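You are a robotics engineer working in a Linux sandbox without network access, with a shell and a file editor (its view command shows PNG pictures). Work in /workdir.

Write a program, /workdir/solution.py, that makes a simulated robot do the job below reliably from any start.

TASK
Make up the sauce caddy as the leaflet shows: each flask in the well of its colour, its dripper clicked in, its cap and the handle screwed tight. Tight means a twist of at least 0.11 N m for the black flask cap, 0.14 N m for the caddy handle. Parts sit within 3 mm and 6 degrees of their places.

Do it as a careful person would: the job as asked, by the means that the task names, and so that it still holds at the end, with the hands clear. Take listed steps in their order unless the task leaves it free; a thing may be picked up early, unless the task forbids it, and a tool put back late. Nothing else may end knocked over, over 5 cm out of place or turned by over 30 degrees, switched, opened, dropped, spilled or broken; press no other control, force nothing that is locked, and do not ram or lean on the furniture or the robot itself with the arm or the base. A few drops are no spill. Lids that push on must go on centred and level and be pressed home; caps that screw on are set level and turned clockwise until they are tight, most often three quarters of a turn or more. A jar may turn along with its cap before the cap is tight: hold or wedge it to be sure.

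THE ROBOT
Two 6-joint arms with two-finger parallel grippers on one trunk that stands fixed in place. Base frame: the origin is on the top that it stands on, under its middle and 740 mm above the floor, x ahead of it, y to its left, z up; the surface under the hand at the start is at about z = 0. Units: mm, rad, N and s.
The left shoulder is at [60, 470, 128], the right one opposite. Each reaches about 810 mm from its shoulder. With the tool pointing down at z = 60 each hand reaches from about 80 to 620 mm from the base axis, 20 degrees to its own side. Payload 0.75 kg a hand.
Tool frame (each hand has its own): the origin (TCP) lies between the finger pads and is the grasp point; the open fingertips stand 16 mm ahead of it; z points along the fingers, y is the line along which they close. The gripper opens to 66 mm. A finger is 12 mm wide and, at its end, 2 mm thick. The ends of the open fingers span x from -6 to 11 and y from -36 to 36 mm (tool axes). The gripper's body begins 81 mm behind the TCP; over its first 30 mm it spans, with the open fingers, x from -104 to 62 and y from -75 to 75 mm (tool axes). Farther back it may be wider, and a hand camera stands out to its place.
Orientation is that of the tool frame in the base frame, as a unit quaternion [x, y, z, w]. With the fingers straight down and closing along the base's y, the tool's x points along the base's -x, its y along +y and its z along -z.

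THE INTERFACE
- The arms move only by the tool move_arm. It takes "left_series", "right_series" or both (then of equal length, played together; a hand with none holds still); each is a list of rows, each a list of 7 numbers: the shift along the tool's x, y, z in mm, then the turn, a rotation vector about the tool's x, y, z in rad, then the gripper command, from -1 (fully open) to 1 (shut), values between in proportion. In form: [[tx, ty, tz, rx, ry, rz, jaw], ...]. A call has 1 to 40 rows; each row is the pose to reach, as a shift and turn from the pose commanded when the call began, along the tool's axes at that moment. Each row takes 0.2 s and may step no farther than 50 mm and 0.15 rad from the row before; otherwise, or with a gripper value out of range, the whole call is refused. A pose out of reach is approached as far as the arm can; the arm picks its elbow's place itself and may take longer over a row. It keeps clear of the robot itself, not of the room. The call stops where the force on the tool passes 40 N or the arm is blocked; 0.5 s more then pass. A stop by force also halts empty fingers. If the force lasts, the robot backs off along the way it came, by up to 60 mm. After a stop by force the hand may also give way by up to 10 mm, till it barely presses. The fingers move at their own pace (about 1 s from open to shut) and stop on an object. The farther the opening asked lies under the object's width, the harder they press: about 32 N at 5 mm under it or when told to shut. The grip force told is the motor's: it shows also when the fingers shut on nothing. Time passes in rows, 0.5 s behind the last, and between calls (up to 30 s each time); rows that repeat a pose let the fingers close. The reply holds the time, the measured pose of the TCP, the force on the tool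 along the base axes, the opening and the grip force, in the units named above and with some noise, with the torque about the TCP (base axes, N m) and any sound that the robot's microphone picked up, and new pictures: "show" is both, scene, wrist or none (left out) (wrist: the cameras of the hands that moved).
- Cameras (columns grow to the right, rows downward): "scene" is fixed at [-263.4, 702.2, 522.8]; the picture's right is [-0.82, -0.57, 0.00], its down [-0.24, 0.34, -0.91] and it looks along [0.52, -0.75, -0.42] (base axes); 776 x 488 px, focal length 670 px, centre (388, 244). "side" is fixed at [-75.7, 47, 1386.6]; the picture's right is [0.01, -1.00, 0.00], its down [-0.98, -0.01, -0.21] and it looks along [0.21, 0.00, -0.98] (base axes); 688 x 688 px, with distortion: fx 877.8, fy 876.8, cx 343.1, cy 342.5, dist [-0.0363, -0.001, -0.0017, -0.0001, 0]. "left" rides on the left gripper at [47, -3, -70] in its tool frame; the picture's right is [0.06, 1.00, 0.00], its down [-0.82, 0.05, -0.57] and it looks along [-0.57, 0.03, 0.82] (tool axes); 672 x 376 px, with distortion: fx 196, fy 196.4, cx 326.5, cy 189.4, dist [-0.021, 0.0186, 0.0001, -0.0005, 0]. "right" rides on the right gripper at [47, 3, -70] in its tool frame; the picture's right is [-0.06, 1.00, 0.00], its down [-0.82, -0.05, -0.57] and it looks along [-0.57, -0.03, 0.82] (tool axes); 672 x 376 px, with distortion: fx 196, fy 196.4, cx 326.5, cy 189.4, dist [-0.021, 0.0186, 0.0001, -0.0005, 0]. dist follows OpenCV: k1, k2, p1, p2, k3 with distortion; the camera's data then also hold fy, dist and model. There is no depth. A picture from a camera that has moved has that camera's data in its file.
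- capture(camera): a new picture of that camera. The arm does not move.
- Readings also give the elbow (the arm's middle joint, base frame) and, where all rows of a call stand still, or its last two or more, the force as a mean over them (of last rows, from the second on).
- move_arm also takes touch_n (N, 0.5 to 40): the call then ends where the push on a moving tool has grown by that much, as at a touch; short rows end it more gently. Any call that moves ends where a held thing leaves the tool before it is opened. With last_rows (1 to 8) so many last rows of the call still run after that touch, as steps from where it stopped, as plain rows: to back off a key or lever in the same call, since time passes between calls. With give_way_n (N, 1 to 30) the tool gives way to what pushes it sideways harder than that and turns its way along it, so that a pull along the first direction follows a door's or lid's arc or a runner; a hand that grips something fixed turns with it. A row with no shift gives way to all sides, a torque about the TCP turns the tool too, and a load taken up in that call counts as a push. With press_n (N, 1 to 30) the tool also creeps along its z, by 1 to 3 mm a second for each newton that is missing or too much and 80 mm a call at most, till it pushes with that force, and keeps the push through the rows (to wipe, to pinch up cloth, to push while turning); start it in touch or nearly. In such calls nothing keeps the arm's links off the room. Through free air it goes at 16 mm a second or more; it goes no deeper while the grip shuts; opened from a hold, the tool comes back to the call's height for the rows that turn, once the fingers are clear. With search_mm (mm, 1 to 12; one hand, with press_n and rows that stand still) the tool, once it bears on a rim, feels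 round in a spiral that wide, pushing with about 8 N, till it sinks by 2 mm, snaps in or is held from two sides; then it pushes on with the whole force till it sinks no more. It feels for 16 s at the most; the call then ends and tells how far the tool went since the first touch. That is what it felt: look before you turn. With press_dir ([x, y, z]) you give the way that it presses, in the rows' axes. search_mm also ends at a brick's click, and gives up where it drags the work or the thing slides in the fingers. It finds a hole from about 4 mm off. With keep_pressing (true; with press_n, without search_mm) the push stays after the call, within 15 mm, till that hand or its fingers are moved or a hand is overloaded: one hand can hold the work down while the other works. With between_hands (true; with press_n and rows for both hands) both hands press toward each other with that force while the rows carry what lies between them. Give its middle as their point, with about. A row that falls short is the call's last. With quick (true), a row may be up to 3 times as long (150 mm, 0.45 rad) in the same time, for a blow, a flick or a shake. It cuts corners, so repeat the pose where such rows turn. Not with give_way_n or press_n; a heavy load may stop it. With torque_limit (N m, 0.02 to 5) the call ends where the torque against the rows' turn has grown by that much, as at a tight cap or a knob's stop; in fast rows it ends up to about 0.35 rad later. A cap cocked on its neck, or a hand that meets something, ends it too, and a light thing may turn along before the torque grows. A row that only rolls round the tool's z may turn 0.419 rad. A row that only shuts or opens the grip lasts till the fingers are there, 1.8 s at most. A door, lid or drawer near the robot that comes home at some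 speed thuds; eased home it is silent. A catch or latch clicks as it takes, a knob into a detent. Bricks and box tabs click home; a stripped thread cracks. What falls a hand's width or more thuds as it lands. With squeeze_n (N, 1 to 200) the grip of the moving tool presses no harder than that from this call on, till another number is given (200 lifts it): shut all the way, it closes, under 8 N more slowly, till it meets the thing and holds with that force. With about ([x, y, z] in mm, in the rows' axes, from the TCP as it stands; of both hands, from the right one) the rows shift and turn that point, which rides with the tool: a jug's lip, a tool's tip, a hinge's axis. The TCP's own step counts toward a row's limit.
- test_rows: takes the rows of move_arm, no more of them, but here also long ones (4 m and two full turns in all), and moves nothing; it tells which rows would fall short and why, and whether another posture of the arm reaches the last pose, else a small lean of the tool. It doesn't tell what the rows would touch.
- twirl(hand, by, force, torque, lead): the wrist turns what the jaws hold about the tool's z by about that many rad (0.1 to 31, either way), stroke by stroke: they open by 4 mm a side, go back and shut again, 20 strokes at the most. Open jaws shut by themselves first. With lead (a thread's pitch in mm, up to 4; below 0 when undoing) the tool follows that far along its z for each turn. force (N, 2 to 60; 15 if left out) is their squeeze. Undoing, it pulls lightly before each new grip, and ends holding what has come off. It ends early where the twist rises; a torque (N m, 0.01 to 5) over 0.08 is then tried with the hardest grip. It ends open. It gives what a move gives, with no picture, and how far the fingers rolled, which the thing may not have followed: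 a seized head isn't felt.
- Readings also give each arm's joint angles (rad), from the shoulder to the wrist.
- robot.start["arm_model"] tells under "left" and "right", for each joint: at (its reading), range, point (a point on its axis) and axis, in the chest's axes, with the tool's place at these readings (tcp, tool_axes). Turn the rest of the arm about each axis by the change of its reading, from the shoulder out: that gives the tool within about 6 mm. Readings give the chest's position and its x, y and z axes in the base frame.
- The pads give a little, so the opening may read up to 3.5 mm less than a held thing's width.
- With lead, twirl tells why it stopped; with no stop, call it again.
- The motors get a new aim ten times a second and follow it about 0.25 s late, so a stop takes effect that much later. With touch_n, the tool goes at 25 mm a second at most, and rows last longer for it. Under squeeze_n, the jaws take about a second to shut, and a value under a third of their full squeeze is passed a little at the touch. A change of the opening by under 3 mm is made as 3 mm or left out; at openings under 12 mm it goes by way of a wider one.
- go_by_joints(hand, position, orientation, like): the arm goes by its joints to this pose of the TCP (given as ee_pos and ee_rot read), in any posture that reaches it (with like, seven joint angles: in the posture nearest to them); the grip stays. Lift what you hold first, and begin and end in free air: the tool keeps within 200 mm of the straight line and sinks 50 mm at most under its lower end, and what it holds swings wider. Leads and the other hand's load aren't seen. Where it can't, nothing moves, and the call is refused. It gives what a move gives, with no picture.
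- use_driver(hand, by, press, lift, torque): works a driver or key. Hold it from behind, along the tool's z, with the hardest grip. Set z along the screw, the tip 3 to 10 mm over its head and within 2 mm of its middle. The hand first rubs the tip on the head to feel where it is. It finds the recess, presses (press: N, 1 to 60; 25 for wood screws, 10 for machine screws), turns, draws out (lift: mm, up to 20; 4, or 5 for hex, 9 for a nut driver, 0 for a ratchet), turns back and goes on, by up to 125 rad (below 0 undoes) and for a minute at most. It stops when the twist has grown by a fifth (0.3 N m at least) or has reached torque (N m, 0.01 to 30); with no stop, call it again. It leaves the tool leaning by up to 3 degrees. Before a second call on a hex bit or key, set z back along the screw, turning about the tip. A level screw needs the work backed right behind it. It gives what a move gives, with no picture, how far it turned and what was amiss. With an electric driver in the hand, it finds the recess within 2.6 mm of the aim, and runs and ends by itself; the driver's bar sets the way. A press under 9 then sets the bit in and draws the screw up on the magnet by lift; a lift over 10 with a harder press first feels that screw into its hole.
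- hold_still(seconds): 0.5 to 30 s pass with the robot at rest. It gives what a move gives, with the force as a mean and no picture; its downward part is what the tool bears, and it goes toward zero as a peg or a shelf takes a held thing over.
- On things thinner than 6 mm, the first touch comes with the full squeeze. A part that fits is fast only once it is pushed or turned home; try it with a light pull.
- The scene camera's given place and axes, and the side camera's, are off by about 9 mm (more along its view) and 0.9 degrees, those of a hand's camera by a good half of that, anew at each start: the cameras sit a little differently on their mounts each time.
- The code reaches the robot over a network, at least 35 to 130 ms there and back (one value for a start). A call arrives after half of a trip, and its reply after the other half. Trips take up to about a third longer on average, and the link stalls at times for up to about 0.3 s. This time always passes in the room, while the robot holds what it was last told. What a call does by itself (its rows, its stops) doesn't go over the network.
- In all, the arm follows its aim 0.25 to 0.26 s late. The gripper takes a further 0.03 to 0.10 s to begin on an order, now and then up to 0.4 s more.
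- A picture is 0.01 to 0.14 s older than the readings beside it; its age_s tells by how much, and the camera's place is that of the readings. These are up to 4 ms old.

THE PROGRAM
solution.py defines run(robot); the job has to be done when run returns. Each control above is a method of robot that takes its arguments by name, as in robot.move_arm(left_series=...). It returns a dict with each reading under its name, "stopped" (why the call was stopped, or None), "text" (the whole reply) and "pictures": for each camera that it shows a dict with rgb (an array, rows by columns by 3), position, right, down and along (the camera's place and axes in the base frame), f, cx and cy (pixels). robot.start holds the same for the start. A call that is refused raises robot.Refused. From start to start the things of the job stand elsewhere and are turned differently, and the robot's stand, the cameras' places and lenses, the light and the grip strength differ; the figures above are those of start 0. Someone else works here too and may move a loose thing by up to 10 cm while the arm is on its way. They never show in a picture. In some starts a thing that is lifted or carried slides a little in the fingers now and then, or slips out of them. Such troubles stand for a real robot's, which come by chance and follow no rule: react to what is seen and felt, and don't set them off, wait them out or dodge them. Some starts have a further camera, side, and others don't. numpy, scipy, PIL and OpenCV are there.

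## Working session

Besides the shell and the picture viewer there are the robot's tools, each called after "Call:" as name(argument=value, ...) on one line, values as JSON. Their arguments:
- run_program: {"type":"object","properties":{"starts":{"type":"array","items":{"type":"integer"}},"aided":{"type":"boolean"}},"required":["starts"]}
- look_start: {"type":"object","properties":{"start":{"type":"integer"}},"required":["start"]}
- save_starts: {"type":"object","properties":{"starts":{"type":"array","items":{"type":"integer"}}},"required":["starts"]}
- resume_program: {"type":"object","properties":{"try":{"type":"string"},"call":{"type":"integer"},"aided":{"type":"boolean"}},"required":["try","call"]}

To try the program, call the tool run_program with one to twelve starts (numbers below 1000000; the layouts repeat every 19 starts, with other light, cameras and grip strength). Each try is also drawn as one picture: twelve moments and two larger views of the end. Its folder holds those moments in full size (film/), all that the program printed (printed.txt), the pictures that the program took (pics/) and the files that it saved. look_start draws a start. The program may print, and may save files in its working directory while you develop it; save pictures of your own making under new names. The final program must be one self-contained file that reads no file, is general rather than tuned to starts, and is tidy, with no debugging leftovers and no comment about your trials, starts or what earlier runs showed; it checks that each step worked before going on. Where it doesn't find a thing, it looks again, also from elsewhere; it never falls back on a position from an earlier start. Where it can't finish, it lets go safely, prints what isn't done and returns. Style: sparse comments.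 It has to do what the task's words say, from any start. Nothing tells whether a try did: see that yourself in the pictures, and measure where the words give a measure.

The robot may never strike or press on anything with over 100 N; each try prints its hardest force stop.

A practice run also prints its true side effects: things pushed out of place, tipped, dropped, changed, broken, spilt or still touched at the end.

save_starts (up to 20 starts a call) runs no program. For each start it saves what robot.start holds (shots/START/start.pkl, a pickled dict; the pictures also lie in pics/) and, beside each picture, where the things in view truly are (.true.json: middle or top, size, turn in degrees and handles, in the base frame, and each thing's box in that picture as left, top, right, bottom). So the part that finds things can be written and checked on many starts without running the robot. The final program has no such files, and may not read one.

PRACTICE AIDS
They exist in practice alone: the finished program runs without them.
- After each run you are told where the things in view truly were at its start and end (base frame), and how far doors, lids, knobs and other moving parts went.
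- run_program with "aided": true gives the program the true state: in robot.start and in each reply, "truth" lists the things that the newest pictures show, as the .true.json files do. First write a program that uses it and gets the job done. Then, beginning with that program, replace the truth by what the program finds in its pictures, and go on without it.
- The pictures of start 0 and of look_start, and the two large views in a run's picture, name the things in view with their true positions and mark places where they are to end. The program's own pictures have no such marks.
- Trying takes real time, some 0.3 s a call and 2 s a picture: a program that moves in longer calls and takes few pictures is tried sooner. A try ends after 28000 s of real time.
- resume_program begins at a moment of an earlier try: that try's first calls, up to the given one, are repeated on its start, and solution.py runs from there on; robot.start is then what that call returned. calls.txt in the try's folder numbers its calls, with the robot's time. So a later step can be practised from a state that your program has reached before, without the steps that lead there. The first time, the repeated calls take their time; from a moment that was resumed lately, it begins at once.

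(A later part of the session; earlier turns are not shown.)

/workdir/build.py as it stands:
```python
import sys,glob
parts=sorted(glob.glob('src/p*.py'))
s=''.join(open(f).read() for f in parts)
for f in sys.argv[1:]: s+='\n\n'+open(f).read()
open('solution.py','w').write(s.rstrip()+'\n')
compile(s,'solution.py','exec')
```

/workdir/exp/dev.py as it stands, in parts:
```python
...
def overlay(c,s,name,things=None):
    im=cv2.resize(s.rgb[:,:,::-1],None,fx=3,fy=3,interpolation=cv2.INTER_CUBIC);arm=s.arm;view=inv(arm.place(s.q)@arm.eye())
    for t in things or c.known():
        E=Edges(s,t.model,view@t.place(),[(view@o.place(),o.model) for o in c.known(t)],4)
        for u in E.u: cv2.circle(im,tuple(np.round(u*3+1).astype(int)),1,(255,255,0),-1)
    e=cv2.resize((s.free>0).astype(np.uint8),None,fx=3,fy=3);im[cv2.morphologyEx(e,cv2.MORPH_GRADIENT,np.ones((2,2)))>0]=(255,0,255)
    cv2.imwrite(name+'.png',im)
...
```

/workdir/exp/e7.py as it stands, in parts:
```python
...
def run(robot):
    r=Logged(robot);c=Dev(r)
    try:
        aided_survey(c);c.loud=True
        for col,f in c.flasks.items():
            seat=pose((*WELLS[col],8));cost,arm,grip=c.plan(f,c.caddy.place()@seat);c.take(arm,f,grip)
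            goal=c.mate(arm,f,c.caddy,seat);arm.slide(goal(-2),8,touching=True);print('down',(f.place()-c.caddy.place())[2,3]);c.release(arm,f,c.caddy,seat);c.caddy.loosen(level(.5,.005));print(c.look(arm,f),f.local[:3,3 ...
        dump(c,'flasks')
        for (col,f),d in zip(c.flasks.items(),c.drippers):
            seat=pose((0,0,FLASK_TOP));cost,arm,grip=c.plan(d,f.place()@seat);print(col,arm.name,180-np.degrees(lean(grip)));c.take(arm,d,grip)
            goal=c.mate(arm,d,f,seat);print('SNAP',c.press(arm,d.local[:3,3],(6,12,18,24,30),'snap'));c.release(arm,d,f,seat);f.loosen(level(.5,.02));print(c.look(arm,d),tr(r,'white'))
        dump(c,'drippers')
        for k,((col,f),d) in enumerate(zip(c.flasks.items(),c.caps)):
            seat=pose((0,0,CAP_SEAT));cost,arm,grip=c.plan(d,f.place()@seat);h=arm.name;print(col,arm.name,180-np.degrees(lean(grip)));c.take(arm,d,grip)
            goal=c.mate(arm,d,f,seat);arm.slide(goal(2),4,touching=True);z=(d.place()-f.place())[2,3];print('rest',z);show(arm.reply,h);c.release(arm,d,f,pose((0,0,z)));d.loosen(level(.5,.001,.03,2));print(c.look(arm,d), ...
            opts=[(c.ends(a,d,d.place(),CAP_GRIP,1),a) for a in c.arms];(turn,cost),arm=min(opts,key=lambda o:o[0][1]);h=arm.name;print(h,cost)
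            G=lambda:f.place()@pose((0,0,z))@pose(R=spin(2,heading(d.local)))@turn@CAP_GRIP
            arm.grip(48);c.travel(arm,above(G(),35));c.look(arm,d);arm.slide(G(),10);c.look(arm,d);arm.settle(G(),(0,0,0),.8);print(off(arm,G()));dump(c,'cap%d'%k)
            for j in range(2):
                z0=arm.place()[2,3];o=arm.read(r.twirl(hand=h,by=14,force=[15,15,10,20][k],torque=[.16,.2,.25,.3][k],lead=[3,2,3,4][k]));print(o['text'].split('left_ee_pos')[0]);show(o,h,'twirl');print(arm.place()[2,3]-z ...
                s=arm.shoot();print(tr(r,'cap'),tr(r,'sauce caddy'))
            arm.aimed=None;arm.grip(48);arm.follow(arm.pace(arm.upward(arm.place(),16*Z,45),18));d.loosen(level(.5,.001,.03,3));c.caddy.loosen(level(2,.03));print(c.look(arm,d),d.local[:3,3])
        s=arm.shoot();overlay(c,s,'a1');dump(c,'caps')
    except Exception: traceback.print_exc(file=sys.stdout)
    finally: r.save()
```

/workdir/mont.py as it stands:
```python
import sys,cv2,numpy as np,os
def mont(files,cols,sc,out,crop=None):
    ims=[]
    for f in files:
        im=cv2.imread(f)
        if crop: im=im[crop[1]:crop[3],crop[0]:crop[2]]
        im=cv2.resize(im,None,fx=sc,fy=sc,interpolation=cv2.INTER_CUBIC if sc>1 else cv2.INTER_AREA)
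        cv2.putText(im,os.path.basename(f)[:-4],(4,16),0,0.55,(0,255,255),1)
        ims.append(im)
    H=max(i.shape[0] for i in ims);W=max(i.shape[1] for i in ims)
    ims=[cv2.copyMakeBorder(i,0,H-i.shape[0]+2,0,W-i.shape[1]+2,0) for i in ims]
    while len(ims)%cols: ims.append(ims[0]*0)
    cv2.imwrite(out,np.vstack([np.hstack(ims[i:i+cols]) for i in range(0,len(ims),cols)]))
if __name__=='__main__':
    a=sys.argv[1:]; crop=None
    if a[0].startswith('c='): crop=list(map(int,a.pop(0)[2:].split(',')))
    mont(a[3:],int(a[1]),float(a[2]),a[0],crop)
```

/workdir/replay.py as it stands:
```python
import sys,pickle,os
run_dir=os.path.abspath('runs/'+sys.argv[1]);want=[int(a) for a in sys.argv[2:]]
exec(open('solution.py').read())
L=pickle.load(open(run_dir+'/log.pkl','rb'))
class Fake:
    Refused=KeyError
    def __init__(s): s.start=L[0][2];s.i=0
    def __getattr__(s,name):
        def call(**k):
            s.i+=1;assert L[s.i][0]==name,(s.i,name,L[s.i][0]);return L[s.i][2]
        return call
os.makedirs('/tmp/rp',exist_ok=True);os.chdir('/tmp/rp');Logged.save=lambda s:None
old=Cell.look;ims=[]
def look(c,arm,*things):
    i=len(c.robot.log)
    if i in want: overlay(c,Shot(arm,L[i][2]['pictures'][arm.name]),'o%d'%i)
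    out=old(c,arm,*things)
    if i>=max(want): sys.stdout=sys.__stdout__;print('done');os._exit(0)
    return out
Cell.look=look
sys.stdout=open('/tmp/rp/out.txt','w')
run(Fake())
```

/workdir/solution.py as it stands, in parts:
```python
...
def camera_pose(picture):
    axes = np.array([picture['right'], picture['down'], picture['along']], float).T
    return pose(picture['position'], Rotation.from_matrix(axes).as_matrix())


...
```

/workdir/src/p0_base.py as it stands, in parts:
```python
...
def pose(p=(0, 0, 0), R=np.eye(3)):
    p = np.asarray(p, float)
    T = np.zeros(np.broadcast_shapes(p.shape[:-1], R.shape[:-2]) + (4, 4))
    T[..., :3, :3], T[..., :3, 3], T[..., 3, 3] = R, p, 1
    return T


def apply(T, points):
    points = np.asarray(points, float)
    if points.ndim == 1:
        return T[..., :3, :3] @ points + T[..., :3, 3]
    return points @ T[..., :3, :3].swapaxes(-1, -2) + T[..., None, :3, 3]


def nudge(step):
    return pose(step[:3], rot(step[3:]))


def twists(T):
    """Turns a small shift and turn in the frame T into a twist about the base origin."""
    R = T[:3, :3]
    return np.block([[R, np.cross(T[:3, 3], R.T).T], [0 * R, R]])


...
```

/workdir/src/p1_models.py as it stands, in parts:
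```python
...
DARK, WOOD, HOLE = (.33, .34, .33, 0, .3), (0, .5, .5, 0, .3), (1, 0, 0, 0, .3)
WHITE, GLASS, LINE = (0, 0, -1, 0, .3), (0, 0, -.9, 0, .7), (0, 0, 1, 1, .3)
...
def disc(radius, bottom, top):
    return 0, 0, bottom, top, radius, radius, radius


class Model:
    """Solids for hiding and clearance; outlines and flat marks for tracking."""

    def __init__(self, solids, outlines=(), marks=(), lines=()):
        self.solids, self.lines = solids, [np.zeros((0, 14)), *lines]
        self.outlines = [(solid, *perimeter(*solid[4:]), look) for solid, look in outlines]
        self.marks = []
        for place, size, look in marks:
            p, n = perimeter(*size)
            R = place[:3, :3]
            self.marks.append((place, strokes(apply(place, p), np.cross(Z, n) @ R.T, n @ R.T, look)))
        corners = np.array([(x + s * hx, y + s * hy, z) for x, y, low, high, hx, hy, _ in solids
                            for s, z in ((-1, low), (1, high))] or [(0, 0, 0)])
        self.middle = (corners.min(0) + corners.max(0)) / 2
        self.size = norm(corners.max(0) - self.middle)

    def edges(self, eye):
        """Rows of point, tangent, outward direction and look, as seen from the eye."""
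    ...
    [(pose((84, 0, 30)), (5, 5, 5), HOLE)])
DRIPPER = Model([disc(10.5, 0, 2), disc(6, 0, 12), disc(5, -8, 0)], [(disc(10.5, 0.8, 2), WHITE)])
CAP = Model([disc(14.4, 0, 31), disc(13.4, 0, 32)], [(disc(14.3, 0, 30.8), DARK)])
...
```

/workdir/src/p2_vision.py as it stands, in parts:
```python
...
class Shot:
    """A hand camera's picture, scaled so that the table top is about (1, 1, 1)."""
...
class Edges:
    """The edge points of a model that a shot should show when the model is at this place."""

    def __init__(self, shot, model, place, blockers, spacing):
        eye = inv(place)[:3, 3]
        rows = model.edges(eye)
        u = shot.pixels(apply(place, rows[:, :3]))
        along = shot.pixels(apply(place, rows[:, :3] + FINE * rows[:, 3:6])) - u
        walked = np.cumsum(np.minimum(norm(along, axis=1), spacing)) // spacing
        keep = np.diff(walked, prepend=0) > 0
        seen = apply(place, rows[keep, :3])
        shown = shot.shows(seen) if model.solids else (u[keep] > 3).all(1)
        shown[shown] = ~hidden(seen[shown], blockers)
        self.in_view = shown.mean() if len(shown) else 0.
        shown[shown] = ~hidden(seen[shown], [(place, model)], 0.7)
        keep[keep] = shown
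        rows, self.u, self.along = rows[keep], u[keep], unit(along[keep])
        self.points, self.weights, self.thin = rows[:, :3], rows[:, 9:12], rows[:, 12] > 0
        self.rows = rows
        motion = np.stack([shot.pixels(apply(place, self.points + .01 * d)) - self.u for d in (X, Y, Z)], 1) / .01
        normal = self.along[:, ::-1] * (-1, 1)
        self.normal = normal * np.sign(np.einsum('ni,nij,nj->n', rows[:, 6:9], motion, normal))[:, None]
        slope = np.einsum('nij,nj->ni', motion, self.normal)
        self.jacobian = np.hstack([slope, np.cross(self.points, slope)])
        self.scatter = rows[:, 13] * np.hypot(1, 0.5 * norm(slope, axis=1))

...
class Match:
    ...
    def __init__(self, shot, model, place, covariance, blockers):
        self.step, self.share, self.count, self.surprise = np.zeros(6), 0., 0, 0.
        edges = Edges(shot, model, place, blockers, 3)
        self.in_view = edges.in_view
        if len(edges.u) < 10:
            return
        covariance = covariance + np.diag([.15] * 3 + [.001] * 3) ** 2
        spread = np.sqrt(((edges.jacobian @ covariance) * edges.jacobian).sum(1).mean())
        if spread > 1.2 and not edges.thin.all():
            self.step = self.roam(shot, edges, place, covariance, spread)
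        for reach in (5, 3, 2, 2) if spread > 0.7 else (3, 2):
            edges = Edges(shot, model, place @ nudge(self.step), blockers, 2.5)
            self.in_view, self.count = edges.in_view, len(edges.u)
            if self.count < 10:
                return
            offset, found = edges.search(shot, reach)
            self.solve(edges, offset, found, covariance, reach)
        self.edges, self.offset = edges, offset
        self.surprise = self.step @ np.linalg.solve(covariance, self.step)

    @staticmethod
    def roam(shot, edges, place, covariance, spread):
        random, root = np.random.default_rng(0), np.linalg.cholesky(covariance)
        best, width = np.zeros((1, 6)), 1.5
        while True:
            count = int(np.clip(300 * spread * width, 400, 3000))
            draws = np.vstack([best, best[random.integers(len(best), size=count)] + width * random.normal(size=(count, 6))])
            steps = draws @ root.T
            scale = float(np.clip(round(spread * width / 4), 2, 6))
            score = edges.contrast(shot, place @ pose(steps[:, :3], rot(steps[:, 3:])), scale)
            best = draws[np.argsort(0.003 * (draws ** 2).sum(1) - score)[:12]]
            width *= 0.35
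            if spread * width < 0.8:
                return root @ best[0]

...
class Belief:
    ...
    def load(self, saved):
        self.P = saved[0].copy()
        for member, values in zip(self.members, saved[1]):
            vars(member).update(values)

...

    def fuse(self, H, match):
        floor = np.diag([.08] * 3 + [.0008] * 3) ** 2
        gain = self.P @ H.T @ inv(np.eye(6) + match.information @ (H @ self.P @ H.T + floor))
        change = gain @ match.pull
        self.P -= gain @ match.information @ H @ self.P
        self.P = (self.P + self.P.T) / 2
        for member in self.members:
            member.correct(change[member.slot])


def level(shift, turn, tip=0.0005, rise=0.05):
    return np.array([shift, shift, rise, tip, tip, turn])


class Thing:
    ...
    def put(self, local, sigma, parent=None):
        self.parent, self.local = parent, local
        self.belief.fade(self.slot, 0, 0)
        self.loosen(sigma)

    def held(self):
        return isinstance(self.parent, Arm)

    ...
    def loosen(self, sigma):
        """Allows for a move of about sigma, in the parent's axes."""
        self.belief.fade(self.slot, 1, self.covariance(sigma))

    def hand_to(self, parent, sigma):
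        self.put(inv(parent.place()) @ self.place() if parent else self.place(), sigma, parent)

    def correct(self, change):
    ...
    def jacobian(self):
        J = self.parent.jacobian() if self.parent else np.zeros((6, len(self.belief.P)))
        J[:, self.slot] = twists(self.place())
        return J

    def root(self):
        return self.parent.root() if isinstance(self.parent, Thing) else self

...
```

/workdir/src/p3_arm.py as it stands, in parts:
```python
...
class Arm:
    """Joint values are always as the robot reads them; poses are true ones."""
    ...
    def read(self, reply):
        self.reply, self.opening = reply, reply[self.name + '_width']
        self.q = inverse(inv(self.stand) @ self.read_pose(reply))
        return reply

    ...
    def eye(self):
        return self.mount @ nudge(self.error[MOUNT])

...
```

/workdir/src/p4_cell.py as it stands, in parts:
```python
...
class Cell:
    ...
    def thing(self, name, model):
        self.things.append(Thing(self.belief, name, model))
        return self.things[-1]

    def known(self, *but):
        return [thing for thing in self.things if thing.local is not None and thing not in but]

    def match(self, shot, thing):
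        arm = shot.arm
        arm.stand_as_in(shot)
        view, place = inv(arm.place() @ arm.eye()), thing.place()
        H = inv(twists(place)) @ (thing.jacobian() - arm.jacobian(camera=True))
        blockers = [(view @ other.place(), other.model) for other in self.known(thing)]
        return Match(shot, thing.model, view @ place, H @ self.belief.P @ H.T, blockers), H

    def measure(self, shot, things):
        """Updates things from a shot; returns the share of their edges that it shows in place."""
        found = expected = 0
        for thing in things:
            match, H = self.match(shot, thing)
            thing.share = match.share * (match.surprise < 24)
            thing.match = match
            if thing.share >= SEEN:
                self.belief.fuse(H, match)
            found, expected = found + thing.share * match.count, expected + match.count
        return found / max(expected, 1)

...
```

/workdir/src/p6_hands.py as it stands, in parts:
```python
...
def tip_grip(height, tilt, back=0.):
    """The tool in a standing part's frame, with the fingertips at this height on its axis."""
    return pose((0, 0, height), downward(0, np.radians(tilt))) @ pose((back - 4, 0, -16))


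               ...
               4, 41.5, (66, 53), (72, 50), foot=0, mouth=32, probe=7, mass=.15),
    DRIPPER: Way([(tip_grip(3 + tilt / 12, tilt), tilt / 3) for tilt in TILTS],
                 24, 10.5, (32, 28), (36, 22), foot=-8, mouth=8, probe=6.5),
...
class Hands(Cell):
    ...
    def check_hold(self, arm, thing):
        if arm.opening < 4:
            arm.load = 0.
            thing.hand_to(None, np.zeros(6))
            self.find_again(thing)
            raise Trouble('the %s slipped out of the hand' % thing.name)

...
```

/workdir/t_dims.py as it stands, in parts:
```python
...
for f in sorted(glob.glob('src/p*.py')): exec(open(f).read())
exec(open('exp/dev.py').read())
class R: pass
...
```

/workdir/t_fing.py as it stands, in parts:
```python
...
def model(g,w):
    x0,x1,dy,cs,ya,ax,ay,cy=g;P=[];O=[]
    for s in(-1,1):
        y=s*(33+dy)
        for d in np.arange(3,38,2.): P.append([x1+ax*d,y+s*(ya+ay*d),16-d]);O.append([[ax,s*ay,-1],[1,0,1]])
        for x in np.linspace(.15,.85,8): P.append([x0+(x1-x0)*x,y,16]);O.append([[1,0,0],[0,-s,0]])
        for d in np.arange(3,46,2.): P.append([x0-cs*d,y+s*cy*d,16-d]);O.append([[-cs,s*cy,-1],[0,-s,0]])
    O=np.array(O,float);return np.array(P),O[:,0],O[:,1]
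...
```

```bash
cd /workdir && python - <<'E'
import pickle,cv2,numpy as np
L=pickle.load(open('runs/018_start0/log.pkl','rb'))
ims=[]
for i in (133,136,138,140,142,160,163,165,167,169,177,183):
    o=L[i][2];p=list(o['pictures'].values())[0]['rgb']
    c=p[120:260,256:396,::-1]
    c=cv2.resize(c,None,fx=3,fy=3,interpolation=cv2.INTER_CUBIC).copy()
    cv2.putText(c,str(i),(4,16),0,.6,(0,0,255),2)
    ims.append(c)
cv2.imwrite('/tmp/a.png',np.vstack([np.hstack(ims[k:k+4]) for k in (0,4,8)]))
E
```

```text
(no output)
```

View /tmp/a.png

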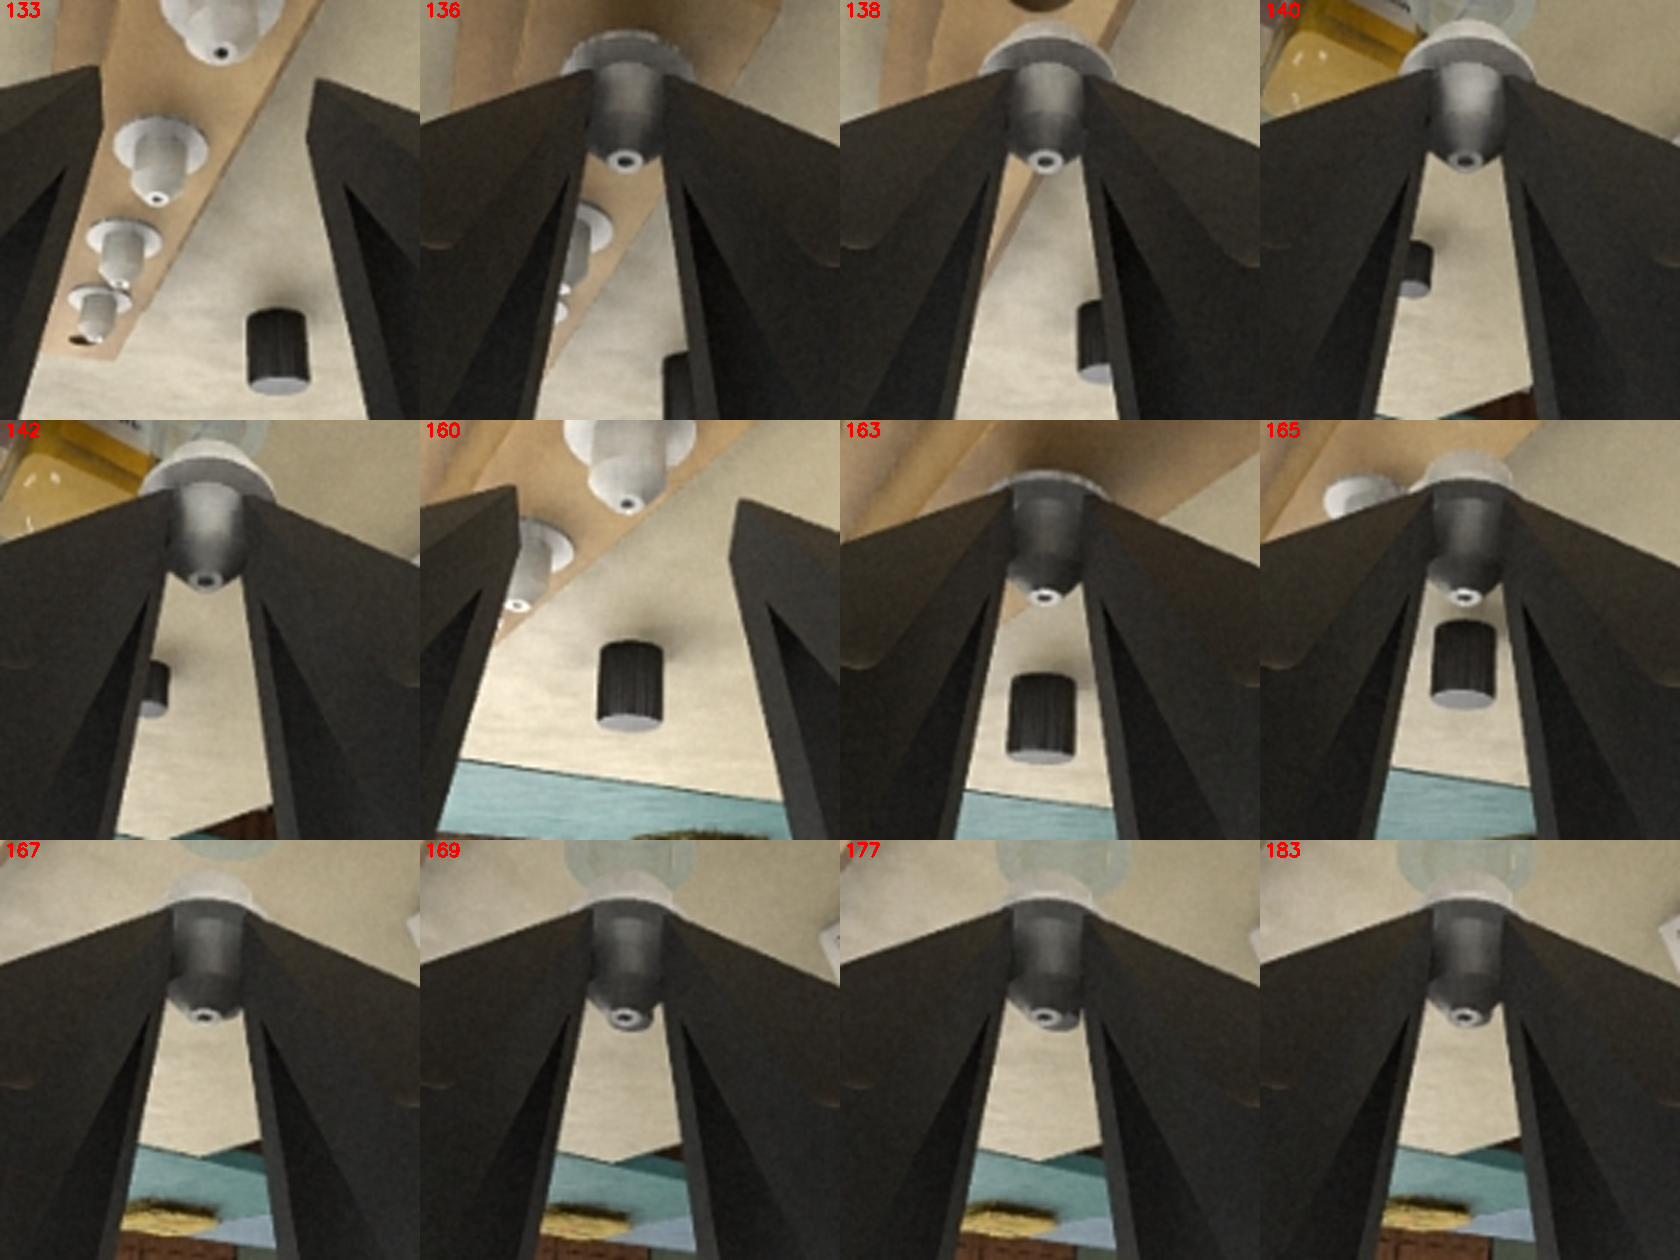

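```bash
cd /workdir && python - <<'E'
import re
def sub(f,a,b):
    s=open(f).read();assert s.count(a)==1,(f,a,s.count(a));open(f,'w').write(s.replace(a,b))
sub('src/p1_models.py',"DRIPPER = Model([disc(10.5, 0, 2), disc(6, 0, 12), disc(5, -8, 0)], [(disc(10.5, 0.8, 2), WHITE)])",
"""DRIPPER = Model([disc(10.5, 0, 2), disc(6, 0, 11), disc(2.4, 0, 16), disc(5.5, -8, 0)], [(disc(10.5, 0.8, 2), GLASS)],
                [(pose((0, 0, 16)), (2.4, 2.4, 2.4), WHITE), (pose((0, 0, 16)), (1.1, 1.1, 1.1), HOLE)], spacing=1.2)""")
sub('src/p1_models.py',"def __init__(self, solids, outlines=(), marks=(), lines=()):\n        self.solids, self.lines = solids, [np.zeros((0, 14)), *lines]",
"def __init__(self, solids, outlines=(), marks=(), lines=(), spacing=2.5):\n        self.solids, self.lines, self.spacing = solids, [np.zeros((0, 14)), *lines], spacing")
sub('src/p2_vision.py',"def __init__(self, shot, model, place, blockers, spacing):\n        eye = inv(place)[:3, 3]\n        rows = model.edges(eye)",
"def __init__(self, shot, model, place, blockers):\n        rows = model.edges(inv(place)[:3, 3])")
sub('src/p2_vision.py',"np.cumsum(np.minimum(norm(along, axis=1), spacing)) // spacing","np.cumsum(np.minimum(norm(along, axis=1), model.spacing)) // model.spacing")
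sub('src/p2_vision.py',"Edges(shot, model, place, blockers, 3)","Edges(shot, model, place, blockers)")
sub('src/p2_vision.py',"place @ nudge(self.step), blockers, 2.5)","place @ nudge(self.step), blockers)")
sub('src/p2_vision.py',"""    def hand_to(self, parent, sigma):
        self.put(inv(parent.place()) @ self.place() if parent else self.place(), sigma, parent)
""","""    def hand_to(self, parent):
        \"\"\"Lets the thing ride on another parent, keeping all that is known of its place.\"\"\"
        place, P = self.place(), self.belief.P
        rows = inv(twists(place)) @ (self.jacobian() - (parent.jacobian() if parent else 0))
        P[self.slot] = rows @ P
        P[:, self.slot] = P @ rows.T
        self.parent, self.local = parent, inv(parent.place()) @ place if parent else place
""")
sub('src/p2_vision.py',"""    def fuse(self, H, match):
        floor = np.diag([.08] * 3 + [.0008] * 3) ** 2
        gain = self.P @ H.T @ inv(np.eye(6) + match.information @ (H @ self.P @ H.T + floor))
        change = gain @ match.pull
        self.P -= gain @ match.information @ H @ self.P
""","""    def fuse(self, H, information, pull):
        floor = np.diag([.08] * 3 + [.0008] * 3) ** 2
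        gain = self.P @ H.T @ inv(np.eye(6) + information @ (H @ self.P @ H.T + floor))
        change = gain @ pull
        self.P -= gain @ information @ H @ self.P
""")
s=open('src/p4_cell.py').read().replace("self.belief.fuse(H, match)","self.belief.fuse(H, match.information, match.pull)");open('src/p4_cell.py','w').write(s)
sub('src/p6_hands.py',"tip_grip(3 + tilt / 12, tilt)","tip_grip(4.7 + tilt / 13, tilt)")
sub('src/p6_hands.py',"thing.hand_to(None, np.zeros(6))","thing.hand_to(None)")
sub('src/p6_hands.py',"""    @staticmethod
    def attach(arm, thing):
        \"\"\"The closing fingers centre the thing between them.\"\"\"
        thing.hand_to(arm, [.7, .4, .7, .005, .008, .012])
        origin, axis = thing.local[:3, 3], thing.local[:3, 2]
        thing.local[1, 3] -= (origin - axis * (origin @ axis))[1]
""","""    def attach(self, arm, thing):
        \"\"\"The closing fingers push the thing about a little and centre it between them.\"\"\"
        thing.root().loosen(level(1.5, .01))
        thing.hand_to(arm)
        thing.loosen([.2, .5, .2, .005, .006, .012])
        origin, axis = thing.local[:3, 3], thing.local[:3, 2]
        gripped = origin - axis * (origin @ axis)
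        slope = np.r_[Y, np.cross(gripped, Y)] @ twists(thing.local)
        self.belief.fuse(np.eye(len(self.belief.P))[thing.slot], np.outer(slope, slope) / .09, -slope * gripped[1] / .09)
""")
sub('exp/dev.py',"for o in c.known(t)],4)","for o in c.known(t)])")
E
cat > /tmp/rp_d.py <<'E'
import sys,pickle,os
sys.argv=['x','018_start0','260']
src=open('/workdir/replay.py').read()
src=src.replace("    out=old(c,arm,*things)\n","""    out=old(c,arm,*things)
    h=[t for t in c.drippers if t.held()]
    if h:
        tt=L[i][2]['truth'];d=apply(h[0].place(),(0,0,4));td=min([t['centre'] for t in tt if 'white' in t['name']] or [[0,0,0]],key=lambda p:norm(p-d))
        print('##',i,h[0].local[:3,3],'err',d-td,'share',h[0].share,h[0].match.count,h[0].match.surprise)
        overlay(c,Shot(arm,L[i][2]['pictures'][arm.name]),'d%d'%i)
""")
exec(src)
E
cp src/p6_hands.py /tmp/p6.bak; sed -i 's|tip_grip(4.7 + tilt / 13, tilt)|tip_grip(3 + tilt / 12, tilt)|' src/p6_hands.py; python build.py exp/dev.py exp/e7.py; python /tmp/rp_d.py; grep -E "^##|Error" /tmp/rp/out.txt; cp /tmp/p6.bak src/p6_hands.py
```

```text
AssertionError: (136, 'move_arm', 'capture')
```

```bash
cd /workdir && python - <<'E'
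s=open('replay.py').read()
s=s.replace("            s.i+=1;assert L[s.i][0]==name,(s.i,name,L[s.i][0]);return L[s.i][2]\n","""            def jaw(k): return [v[0][6] for n,v in k.items() if n.endswith('_series')]
            if name=='move_arm' and (L[s.i+1][0]!=name or not np.allclose(jaw(L[s.i+1][1]),jaw(k))):
                j=s.i+1
                while L[j][0]==name and not np.allclose(jaw(L[j][1]),jaw(k)): j+=1
                if L[j][0]!=name: return L[s.i][2]
                s.i=j;return L[j][2]
            s.i+=1
            while L[s.i][0]!=name: s.i+=1
            return L[s.i][2]
""")
s=s.replace("    i=len(c.robot.log)\n","    i=c.robot.r.i+1\n    while L[i][0]!='capture': i+=1\n")
open('replay.py','w').write(s)
E
sed -i 's|tip_grip(4.7 + tilt / 13, tilt)|tip_grip(3 + tilt / 12, tilt)|' src/p6_hands.py; python build.py exp/dev.py exp/e7.py; python /tmp/rp_d.py; grep -E "^##|Error" /tmp/rp/out.txt; cp /tmp/p6.bak src/p6_hands.py; cd /tmp/rp; python /workdir/mont.py c=768,360,1188,780 /tmp/a.png 4 1 d136.png d138.png d140.png d142.png d163.png d165.png d167.png d169.png
```

```text
## 136 [ 5.35 -0.02 21.8 ] err [ 0.59 -0.63 -0.4 ] share 1.0 76 0.036505101147528266
## 138 [ 5.37  0.01 21.77] err [0.58 0.03 0.51] share 0.9736842105263158 76 0.05170557681657362
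## 140 [ 5.41  0.01 21.74] err [ 0.55 -0.5  -0.77] share 0.7922077922077922 77 0.2057491609988714
## 142 [ 5.43  0.02 21.74] err [ 0.01 -0.2  -0.3 ] share 0.8441558441558441 77 0.07526498559272281
## 163 [ 3.09  0.21 23.88] err [ 0.78 -1.11  0.33] share 1.0 55 9.574033465462243
## 165 [ 3.08  0.21 23.89] err [ 0.36 -0.78  1.21] share 0.8181818181818182 55 0.02545718543494207
## 167 [ 3.06  0.2  23.9 ] err [ 0.81 -0.13 -0.92] share 0.8333333333333334 54 0.21519739781648212
## 169 [ 3.07  0.22 23.9 ] err [ 0.36 -0.16 -0.35] share 0.9818181818181818 55 0.16810539860021353
## 177 [ 3.08  0.22 23.9 ] err [ 0.64 -0.   -0.46] share 0.8545454545454545 55 0.20705632010857772
## 183 [ 3.09  0.21 23.86] err [ 0.86 -0.89 -0.42] share 0.7454545454545455 55 0.19642861006762033
## 191 [ 3.1   0.18 23.84] err [ 1.02 -1.04 -1.14] share 0.7454545454545455 55 0.12288607202924993
## 199 [ 3.09  0.19 23.84] err [ 0.52 -0.35 -1.08] share 0.9454545454545454 55 0.09891411876328408
## 205 [ 3.09  0.19 23.83] err [ 0.53 -0.36 -0.54] share 0.8363636363636363 55 0.03695733377878566
## 213 [ 3.08  0.18 23.81] err [ 0.53 -0.03 -0.62] share 0.7358490566037735 53 0.5916580061871811
## 221 [ 3.08  0.17 23.81] err [ 0.72 -0.73 -0.81] share 0.8 55 0.09832317220580718
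## 229 [ 3.08  0.15 23.81] err [ 1.03 -0.33 -1.37] share 0.8 55 0.18469434203894589
## 237 [ 3.08  0.15 23.81] err [ 0.8  -0.6  -1.08] share 0.7962962962962963 54 0.028106952133964577
## 245 [ 3.07  0.14 23.81] err [ 0.21 -0.48 -1.18] share 0.8148148148148148 54 0.45199872150348547
## 250 [ 3.06  0.13 23.82] err [ 0.56 -0.14 -0.96] share 0.8181818181818182 55 0.039385170021147754
## 255 [ 3.05  0.13 23.84] err [ 0.47 -0.93 -0.75] share 0.9272727272727272 55 0.07061518670203104
## 263 [ 3.05  0.12 23.84] err [ 0.85 -0.75 -0.5 ] share 0.8518518518518519 54 0.04263877595401999
```

View /tmp/a.png

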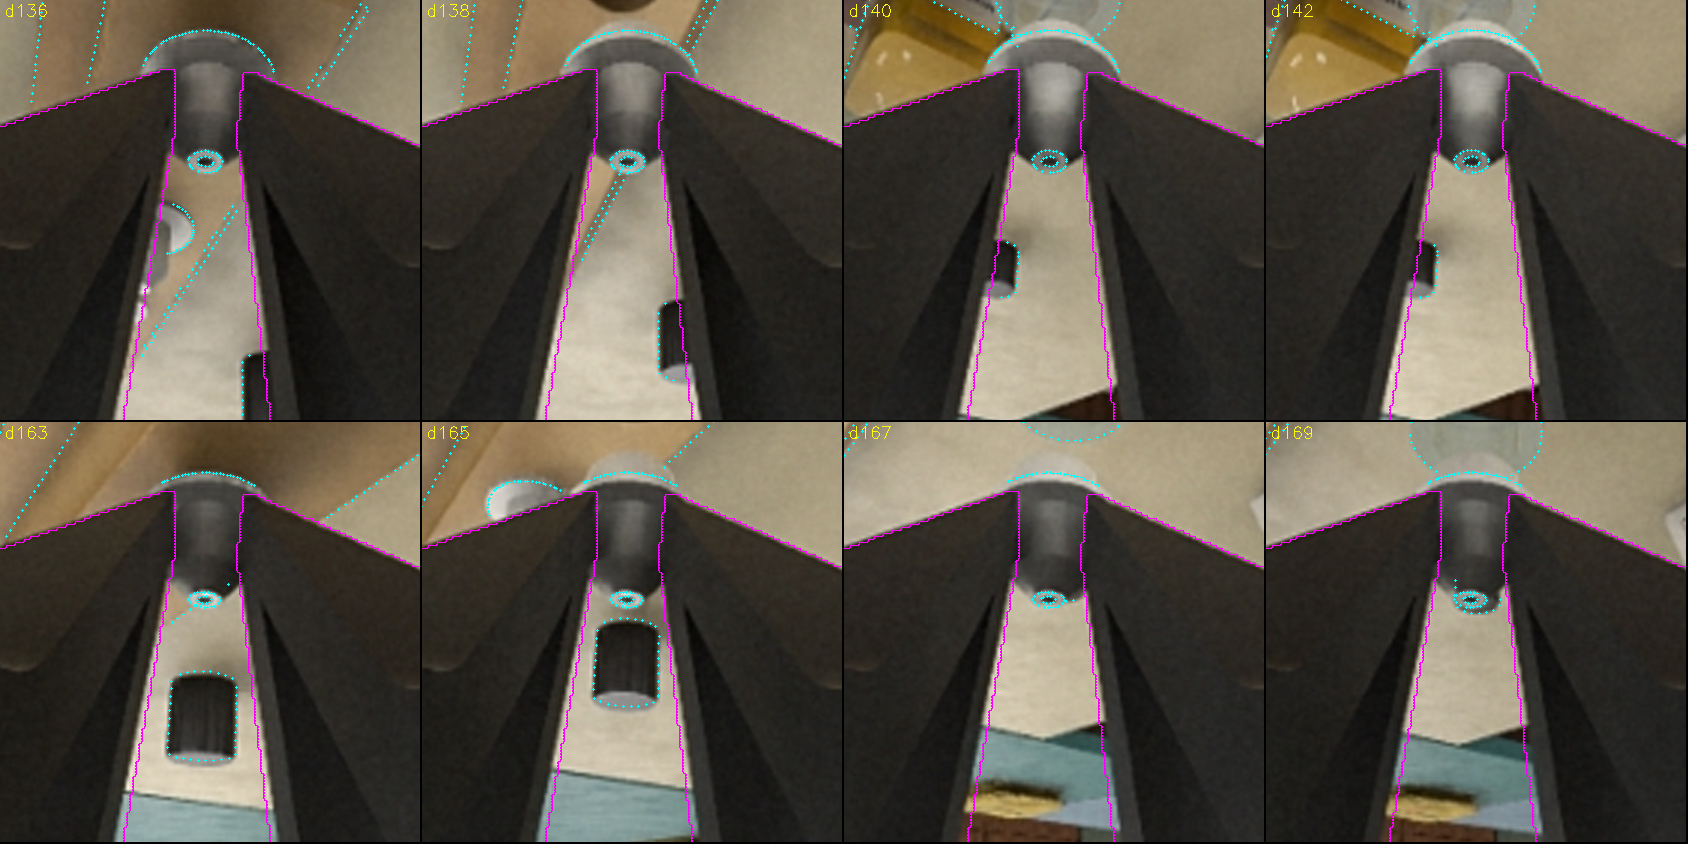

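```bash
cd /workdir && sed -i 's/aided_survey(c);c.loud=True/aided_survey(c);c.loud=False/' exp/e7.py && python build.py exp/dev.py exp/e7.py && grep -n "4.7 + tilt" solution.py
```

```text
907:    DRIPPER: Way([(tip_grip(4.7 + tilt / 13, tilt), tilt / 3) for tilt in TILTS],
```

Call:
run_program(starts=[0], aided=true)

```text
start 0: the program ran to its end; ended at 194 s after 142 calls; force stops 0; side effects: none; picture: runs/019_start0/film.png
truly, at the start (base frame, mm): sauce caddy middle [281.0, 52.0, 20.0], turned -85.0 degrees; red sauce flask middle [242.0, 180.0, 62.0], turned 144.0 degrees; yellow sauce flask middle [357.0, 323.0, 62.0], turned -52.0 degrees; green sauce flask middle [122.0, 262.0, 62.0], turned -52.0 degrees; brown sauce flask middle [172.0, 355.0, 62.0], turned -129.0 degrees; white dripper middle [295.0, -119.0, 34.0], turned -92.0 degrees; black flask cap middle [139.0, -217.0, 16.0], turned 78.0 degrees; white dripper middle [294.0, -161.0, 34.0], turned -92.0 degrees; black flask cap middle [470.0, -184.0, 16.0], turned 75.0 degrees; white dripper middle [293.0, -203.0, 34.0], turned -92.0 degrees; black flask cap middle [382.0, -308.0, 16.0], turned 177.0 degrees; white dripper middle [292.0, -245.0, 34.0], turned -92.0 degrees; black flask cap middle [218.0, -293.0, 16.0], turned -160.0 degrees; caddy handle middle [140.0, -72.0, 10.0], turned 1.0 degrees; dripper holder middle [293.0, -203.0, 15.0], turned -92.0 degrees; leaflet middle [598.0, 141.0, 133.0], turned -86.0 degrees
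truly, at the end (base frame, mm): sauce caddy middle [281.0, 52.0, 20.0], turned -85.0 degrees; red sauce flask middle [315.0, 92.0, 70.0], turned 94.0 degrees; yellow sauce flask middle [320.0, 18.0, 70.0], turned 4.0 degrees; green sauce flask middle [241.0, 86.0, 70.0], turned -85.0 degrees; brown sauce flask middle [248.0, 12.0, 70.0], turned 5.0 degrees; white dripper middle [294.0, -119.0, 34.0], turned -92.0 degrees; black flask cap middle [139.0, -217.0, 16.0], turned 78.0 degrees; white dripper middle [293.0, -161.0, 34.0], turned -91.0 degrees; black flask cap middle [470.0, -184.0, 16.0], turned 75.0 degrees; white dripper middle [292.0, -203.0, 34.0], turned -91.0 degrees; black flask cap middle [382.0, -308.0, 16.0], turned 177.0 degrees; white dripper middle [291.0, -245.0, 34.0], turned -91.0 degrees; black flask cap middle [218.0, -293.0, 16.0], turned -160.0 degrees; caddy handle middle [140.0, -72.0, 10.0], turned 1.0 degrees; dripper holder middle [292.0, -203.0, 15.0], turned -91.0 degrees; leaflet middle [598.0, 141.0, 133.0], turned -86.0 degrees
mate red flask 0 [0.22 0.46 4.1 ] [ 1.92 -1.35 -1.43] [0.3, 1.1, 9.4]
mate red flask 1 [-0.87 -0.82  2.23] [ 0.06 -0.54 -4.4 ] [0.4, -1.2, 0.1]
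down 8.48020670013978
[] [-36.71  37.35   8.51]
mate yellow flask 0 [-0.01 -0.08  3.14] [-0.29  0.6  -6.95] [0.3, -1.0, -0.2]
down 8.648097826813567
[] [37.21 36.6   8.36]
mate green flask 0 [ 0.29 -0.57  2.95] [ 0.18 -0.74 -5.89] [-0.3, 0.0, 0.4]
down 9.423261054076825
[] [-36.84 -36.27   8.26]
mate brown flask 0 [-0.87  0.48  2.7 ] [-0.42 -1.25 -4.83] [0.9, -3.2, 0.0]
down 9.879631134008942
[] [ 37.46 -36.97   8.31]
CHECKPOINT flasks call 132 t 180.2 58.2
red left 20.0
Traceback (most recent call last):
  File "solution.py", line 1145, in run
    seat=pose((0,0,FLASK_TOP));cost,arm,grip=c.plan(d,f.place()@seat);print(col,arm.name,180-np.degrees(lean(grip)));c.take(arm,d,grip)
                                                                                                                     ~~~~~~^^^^^^^^^^^^
  File "solution.py", line 980, in take
    raise Trouble('the fingers did not close on the %s' % thing.name)
<run_path>.Trouble: the fingers did not close on the dripper
```

```bash
cd /workdir && cat > calls.py <<'E'
import sys,pickle,numpy as np
L=pickle.load(open('runs/'+sys.argv[1]+'/log.pkl','rb'));a=int(sys.argv[2]);b=int(sys.argv[3]) if len(sys.argv)>3 else len(L)
for i in range(a,min(b,len(L))):
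    n,k,o=L[i]
    if n=='capture': print(i,'capture',k['camera']);continue
    h=k.get('hand') or ('left' if 'left_series' in k else 'right');rows=k.get(h+'_series')
    extra=[l for l in o['text'].split('\n') if not l.startswith(('left_','right_','chest','t:','left joints','right joints'))]
    print(i,n,h,'t',o['t'],(len(rows),np.round(rows[-1],2).tolist()) if rows else '',{a:b for a,b in k.items() if 'series' not in a and a!='hand'} or '','P',o[h+'_ee_pos'],'F',o[h+'_force'],'T',o[h+'_torque'],'w',o[h+'_width'],o[h+'_grasp_force'],o['stopped'] or '',' '.join(extra)[:int(sys.argv[4]) if len(sys.argv)>4 else 100])
E
python calls.py 019_start0 130
```

```text
130 move_arm left t 178.2 (1, [0.0, 0.0, 0.0, 0.0, 0.0, 0.0, -0.61])  P [242.9, 11.5, 89.4] F [-0.9, 3.2, 0.7] T [-0.11, 0.03, -0.05] w 52.5 0.1  
131 move_arm left t 180.2 (7, [-10.78, -5.36, -88.66, 0.04, -0.01, 0.02, -0.61])  P [241.6, 11.2, 166.0] F [1.1, -2.1, -4.4] T [-0.11, -0.07, 0.09] w 52.5 0.1  
132 capture left
133 move_arm left t 181.7 (1, [0.0, 0.0, 0.0, 0.0, 0.0, 0.0, 0.03])  P [241.9, 11.3, 167.8] F [-0.9, 0.1, -3.2] T [-0.1, 0.03, 0.08] w 31.4 0.0  
134 move_arm left t 186.1 (19, [-26.49, -122.7, 103.62, 0.33, -0.09, 1.37, 0.03])  P [293.0, -117.5, 89.0] F [1.0, -3.9, 2.6] T [0.11, -0.01, -0.02] w 31.4 0.0  
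135 capture left
136 move_arm left t 187.8 (5, [8.57, -3.5, 26.98, 0.0, 0.0, -0.01, 0.03])  P [293.9, -119.1, 65.5] F [1.4, -1.4, 2.8] T [0.11, -0.02, -0.08] w 31.4 0.0  
137 capture left
138 move_arm left t 189.7 (6, [4.62, -2.39, 12.78, 0.0, 0.0, 0.01, 0.03])  P [292.5, -120.0, 53.6] F [-0.6, 1.9, 1.8] T [0.14, 0.01, 0.04] w 31.4 0.0  
139 move_arm left t 190.5 (1, [1.17, 4.88, 1.05, -0.01, 0.0, -0.0, 0.03])  P [292.8, -120.1, 51.9] F [-1.2, 0.0, 1.6] T [0.06, 0.08, 0.02] w 31.4 0.0  
140 move_arm left t 191.6 (1, [0.0, 0.0, 0.0, 0.0, 0.0, 0.0, 1.0])  P [293.1, -119.5, 50.4] F [-0.5, 2.9, 2.0] T [-0.02, 0.08, 0.06] w 18.9 32.3  
141 move_arm left t 192.6 (1, [0.0, 0.0, 0.0, 0.0, 0.0, 0.0, 0.03])  P [295.5, -120.1, 50.3] F [3.1, -7.7, 6.9] T [0.17, 0.09, -0.05] w 31.8 0.1  
142 move_arm left t 194.2 (5, [-21.55, -1.75, -48.94, -0.0, -0.03, -0.0, 0.03])  P [294.6, -118.3, 81.0] F [0.5, -2.1, -4.1] T [-0.08, -0.02, -0.07] w 31.8 0.2  
```

```bash
cd /workdir && python - <<'E'
import pickle,numpy as np
exec(open('solution.py').read())
for run in ('019_start0','018_start0'):
  L=pickle.load(open('runs/%s/log.pkl'%run,'rb'))
  st=L[0][2];h='left'
  rp=lambda o:pose(o[h+'_ee_pos'],Rotation.from_quat(o[h+'_ee_rot']).as_matrix())
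  mount=inv(rp(st))@camera_pose(st['pictures'][h])
  for i in range(33,len(L)-1):
    n,k,o=L[i]
    if n=='move_arm' and 'left_series' in k and np.abs(np.array(k['left_series'])[:,:6]).max()>0:
        n2,k2,o2=L[i+1];rows=np.array(k['left_series'])
        if n2=='capture': T=camera_pose(o2['pictures'][h])@inv(mount);kind='cap'
        elif 'left_series' in k2 and np.abs(np.array(k2['left_series'])[:,:6]).max()==0: T=rp(o2);kind='grip'
        else: continue
        if run[2]=='9':print(i,kind,len(rows),'last step %.1f'%norm(rows[-1,:3]-(rows[-2,:3] if len(rows)>1 else 0)),'creep',(T-rp(o))[:3,3].round(1),o2.get('t'),o['t'])
E
```

```text
33 cap 13 last step 3.6 creep [-0.1  0.1  0.1] None 61.4
35 cap 7 last step 1.4 creep [ 0.6 -0.1  0.1] None 63.5
38 grip 1 last step 7.1 creep [ 0.4 -1.3  0.1] 67.8 66.1
41 cap 9 last step 1.3 creep [ 0.3 -0.   0.3] None 70.4
43 cap 12 last step 1.4 creep [ 0.4 -0.1  0.1] None 73.5
45 cap 5 last step 0.6 creep [0.2 0.3 0.1] None 75.3
53 cap 5 last step 0.3 creep [0.2 0.1 0.3] None 82.8
61 grip 7 last step 0.7 creep [0. 0. 0.] 91.9 90.9
63 cap 7 last step 1.8 creep [ 0.5 -0.4  0.9] None 94.0
66 cap 10 last step 3.7 creep [ 0.4  0.1 -0. ] None 97.7
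68 cap 7 last step 1.5 creep [0.2 0.4 0.1] None 99.8
70 grip 5 last step 0.5 creep [ 0.   0.1 -0.4] 103.2 101.5
73 cap 10 last step 1.1 creep [ 0.8 -0.   0.7] None 105.9
75 cap 22 last step 4.0 creep [-0.2  0.   0.1] None 111.1
77 cap 5 last step 0.4 creep [ 0.1  0.3 -0.1] None 113.1
84 grip 7 last step 0.7 creep [ 0.3 -0.5 -1.9] 121.0 120.0
86 cap 7 last step 1.8 creep [-0.1  0.5  0.1] None 122.9
89 cap 13 last step 3.9 creep [0.3 0.3 0.2] None 127.2
91 cap 7 last step 1.5 creep [0.  0.3 0.3] None 129.3
93 grip 5 last step 0.4 creep [-0.7  0.  -0.9] 132.7 131.0
96 cap 9 last step 1.3 creep [0.3 0.2 0.1] None 134.9
98 cap 12 last step 3.7 creep [0.3 0.1 0. ] None 138.1
100 cap 1 last step 7.7 creep [ 0.2 -0.3 -0.2] None 139.2
105 grip 7 last step 0.7 creep [ 0.   0.1 -1.3] 145.8 144.7
107 cap 7 last step 1.8 creep [ 0.3 -0.  -0.1] None 147.8
110 cap 13 last step 3.0 creep [ 0.3  0.1 -0.4] None 152.1
112 cap 7 last step 1.5 creep [ 0.5 -0.2  0. ] None 154.2
114 grip 5 last step 0.4 creep [ 0.   0.3 -0.3] 157.5 155.9
117 cap 10 last step 1.1 creep [0.1 0.  0. ] None 160.2
119 cap 33 last step 4.1 creep [0.1 0.4 0.2] None 167.7
121 cap 5 last step 0.5 creep [-0.1  0.6  0. ] None 169.5
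129 grip 7 last step 0.7 creep [ 0.4  0.2 -0.3] 178.2 177.2
131 cap 7 last step 1.8 creep [-0.1  0.4  0.3] None 180.2
134 cap 19 last step 9.1 creep [0.5 0.2 0.2] None 186.1
136 cap 5 last step 1.1 creep [0.6 0.2 0. ] None 187.8
139 grip 1 last step 5.1 creep [ 0.3  0.6 -1.5] 191.6 190.5
```

```bash
cd /workdir && cat > /tmp/rp_e.py <<'E'
import sys,pickle,os
sys.argv=['x','019_start0','9999','135','137']
src=open('/workdir/replay.py').read()
src=src.replace("run(Fake())","""os_=Arm.send
def send(a,steps,**k):
    o=os_(a,steps,**k);i=a.robot.r.i
    if i>133:
        d=[m for m in a.belief.members if getattr(m,'name','')=='dripper'][0];T=inv(d.place())@a.place()
        print('##',i,apply(T,[(-.56,0,16),(9.38,0,16)]).ravel(),'dripper',d.place()[:3,3],'slack',a.slack)
    return o
Arm.send=send
run(Fake());sys.stdout.flush()""")
exec(src)
E
python /tmp/rp_e.py; grep -E "^##|Error" /tmp/rp/out.txt;  cd /tmp/rp; python /workdir/mont.py c=668,160,1288,780 /tmp/a.png 2 1 o135.png o137.png
```

```text
## 134 [ 4.26  0.97 43.54 -4.76 -1.43 40.12] dripper [ 295.93 -119.05   30.  ] slack [ 0.97  0.52  1.   -1.   -1.    1.  ]
## 136 [ 4.06  1.78 21.26 -4.95 -0.64 17.82] dripper [ 295.66 -119.97   29.95] slack [-0.37  1.    1.   -1.   -1.   -1.  ]
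## 138 [ 4.71  0.15  9.34 -4.31 -2.27  5.93] dripper [ 295.74 -120.     29.92] slack [-1.  1.  1. -1. -1.  1.]
## 139 [ 4.78  0.46  7.65 -4.25 -1.93  4.25] dripper [ 295.74 -120.     29.92] slack [ 0.08  1.    1.    1.   -1.    1.  ]
## 140 [ 4.15  0.75  6.15 -4.89 -1.63  2.76] dripper [ 295.74 -120.     29.92] slack [ 0.08  1.    1.    1.   -1.    1.  ]
## 141 [ 4.71  3.25  6.08 -4.32  0.85  2.68] dripper [ 295.74 -120.     29.92] slack [ 0.08  1.    1.    1.   -1.    1.  ]
## 142 [ 2.78  2.57 36.83 -6.28  0.14 33.52] dripper [ 295.74 -120.     29.92] slack [ 0.11 -1.   -1.    1.    1.   -1.  ]
```

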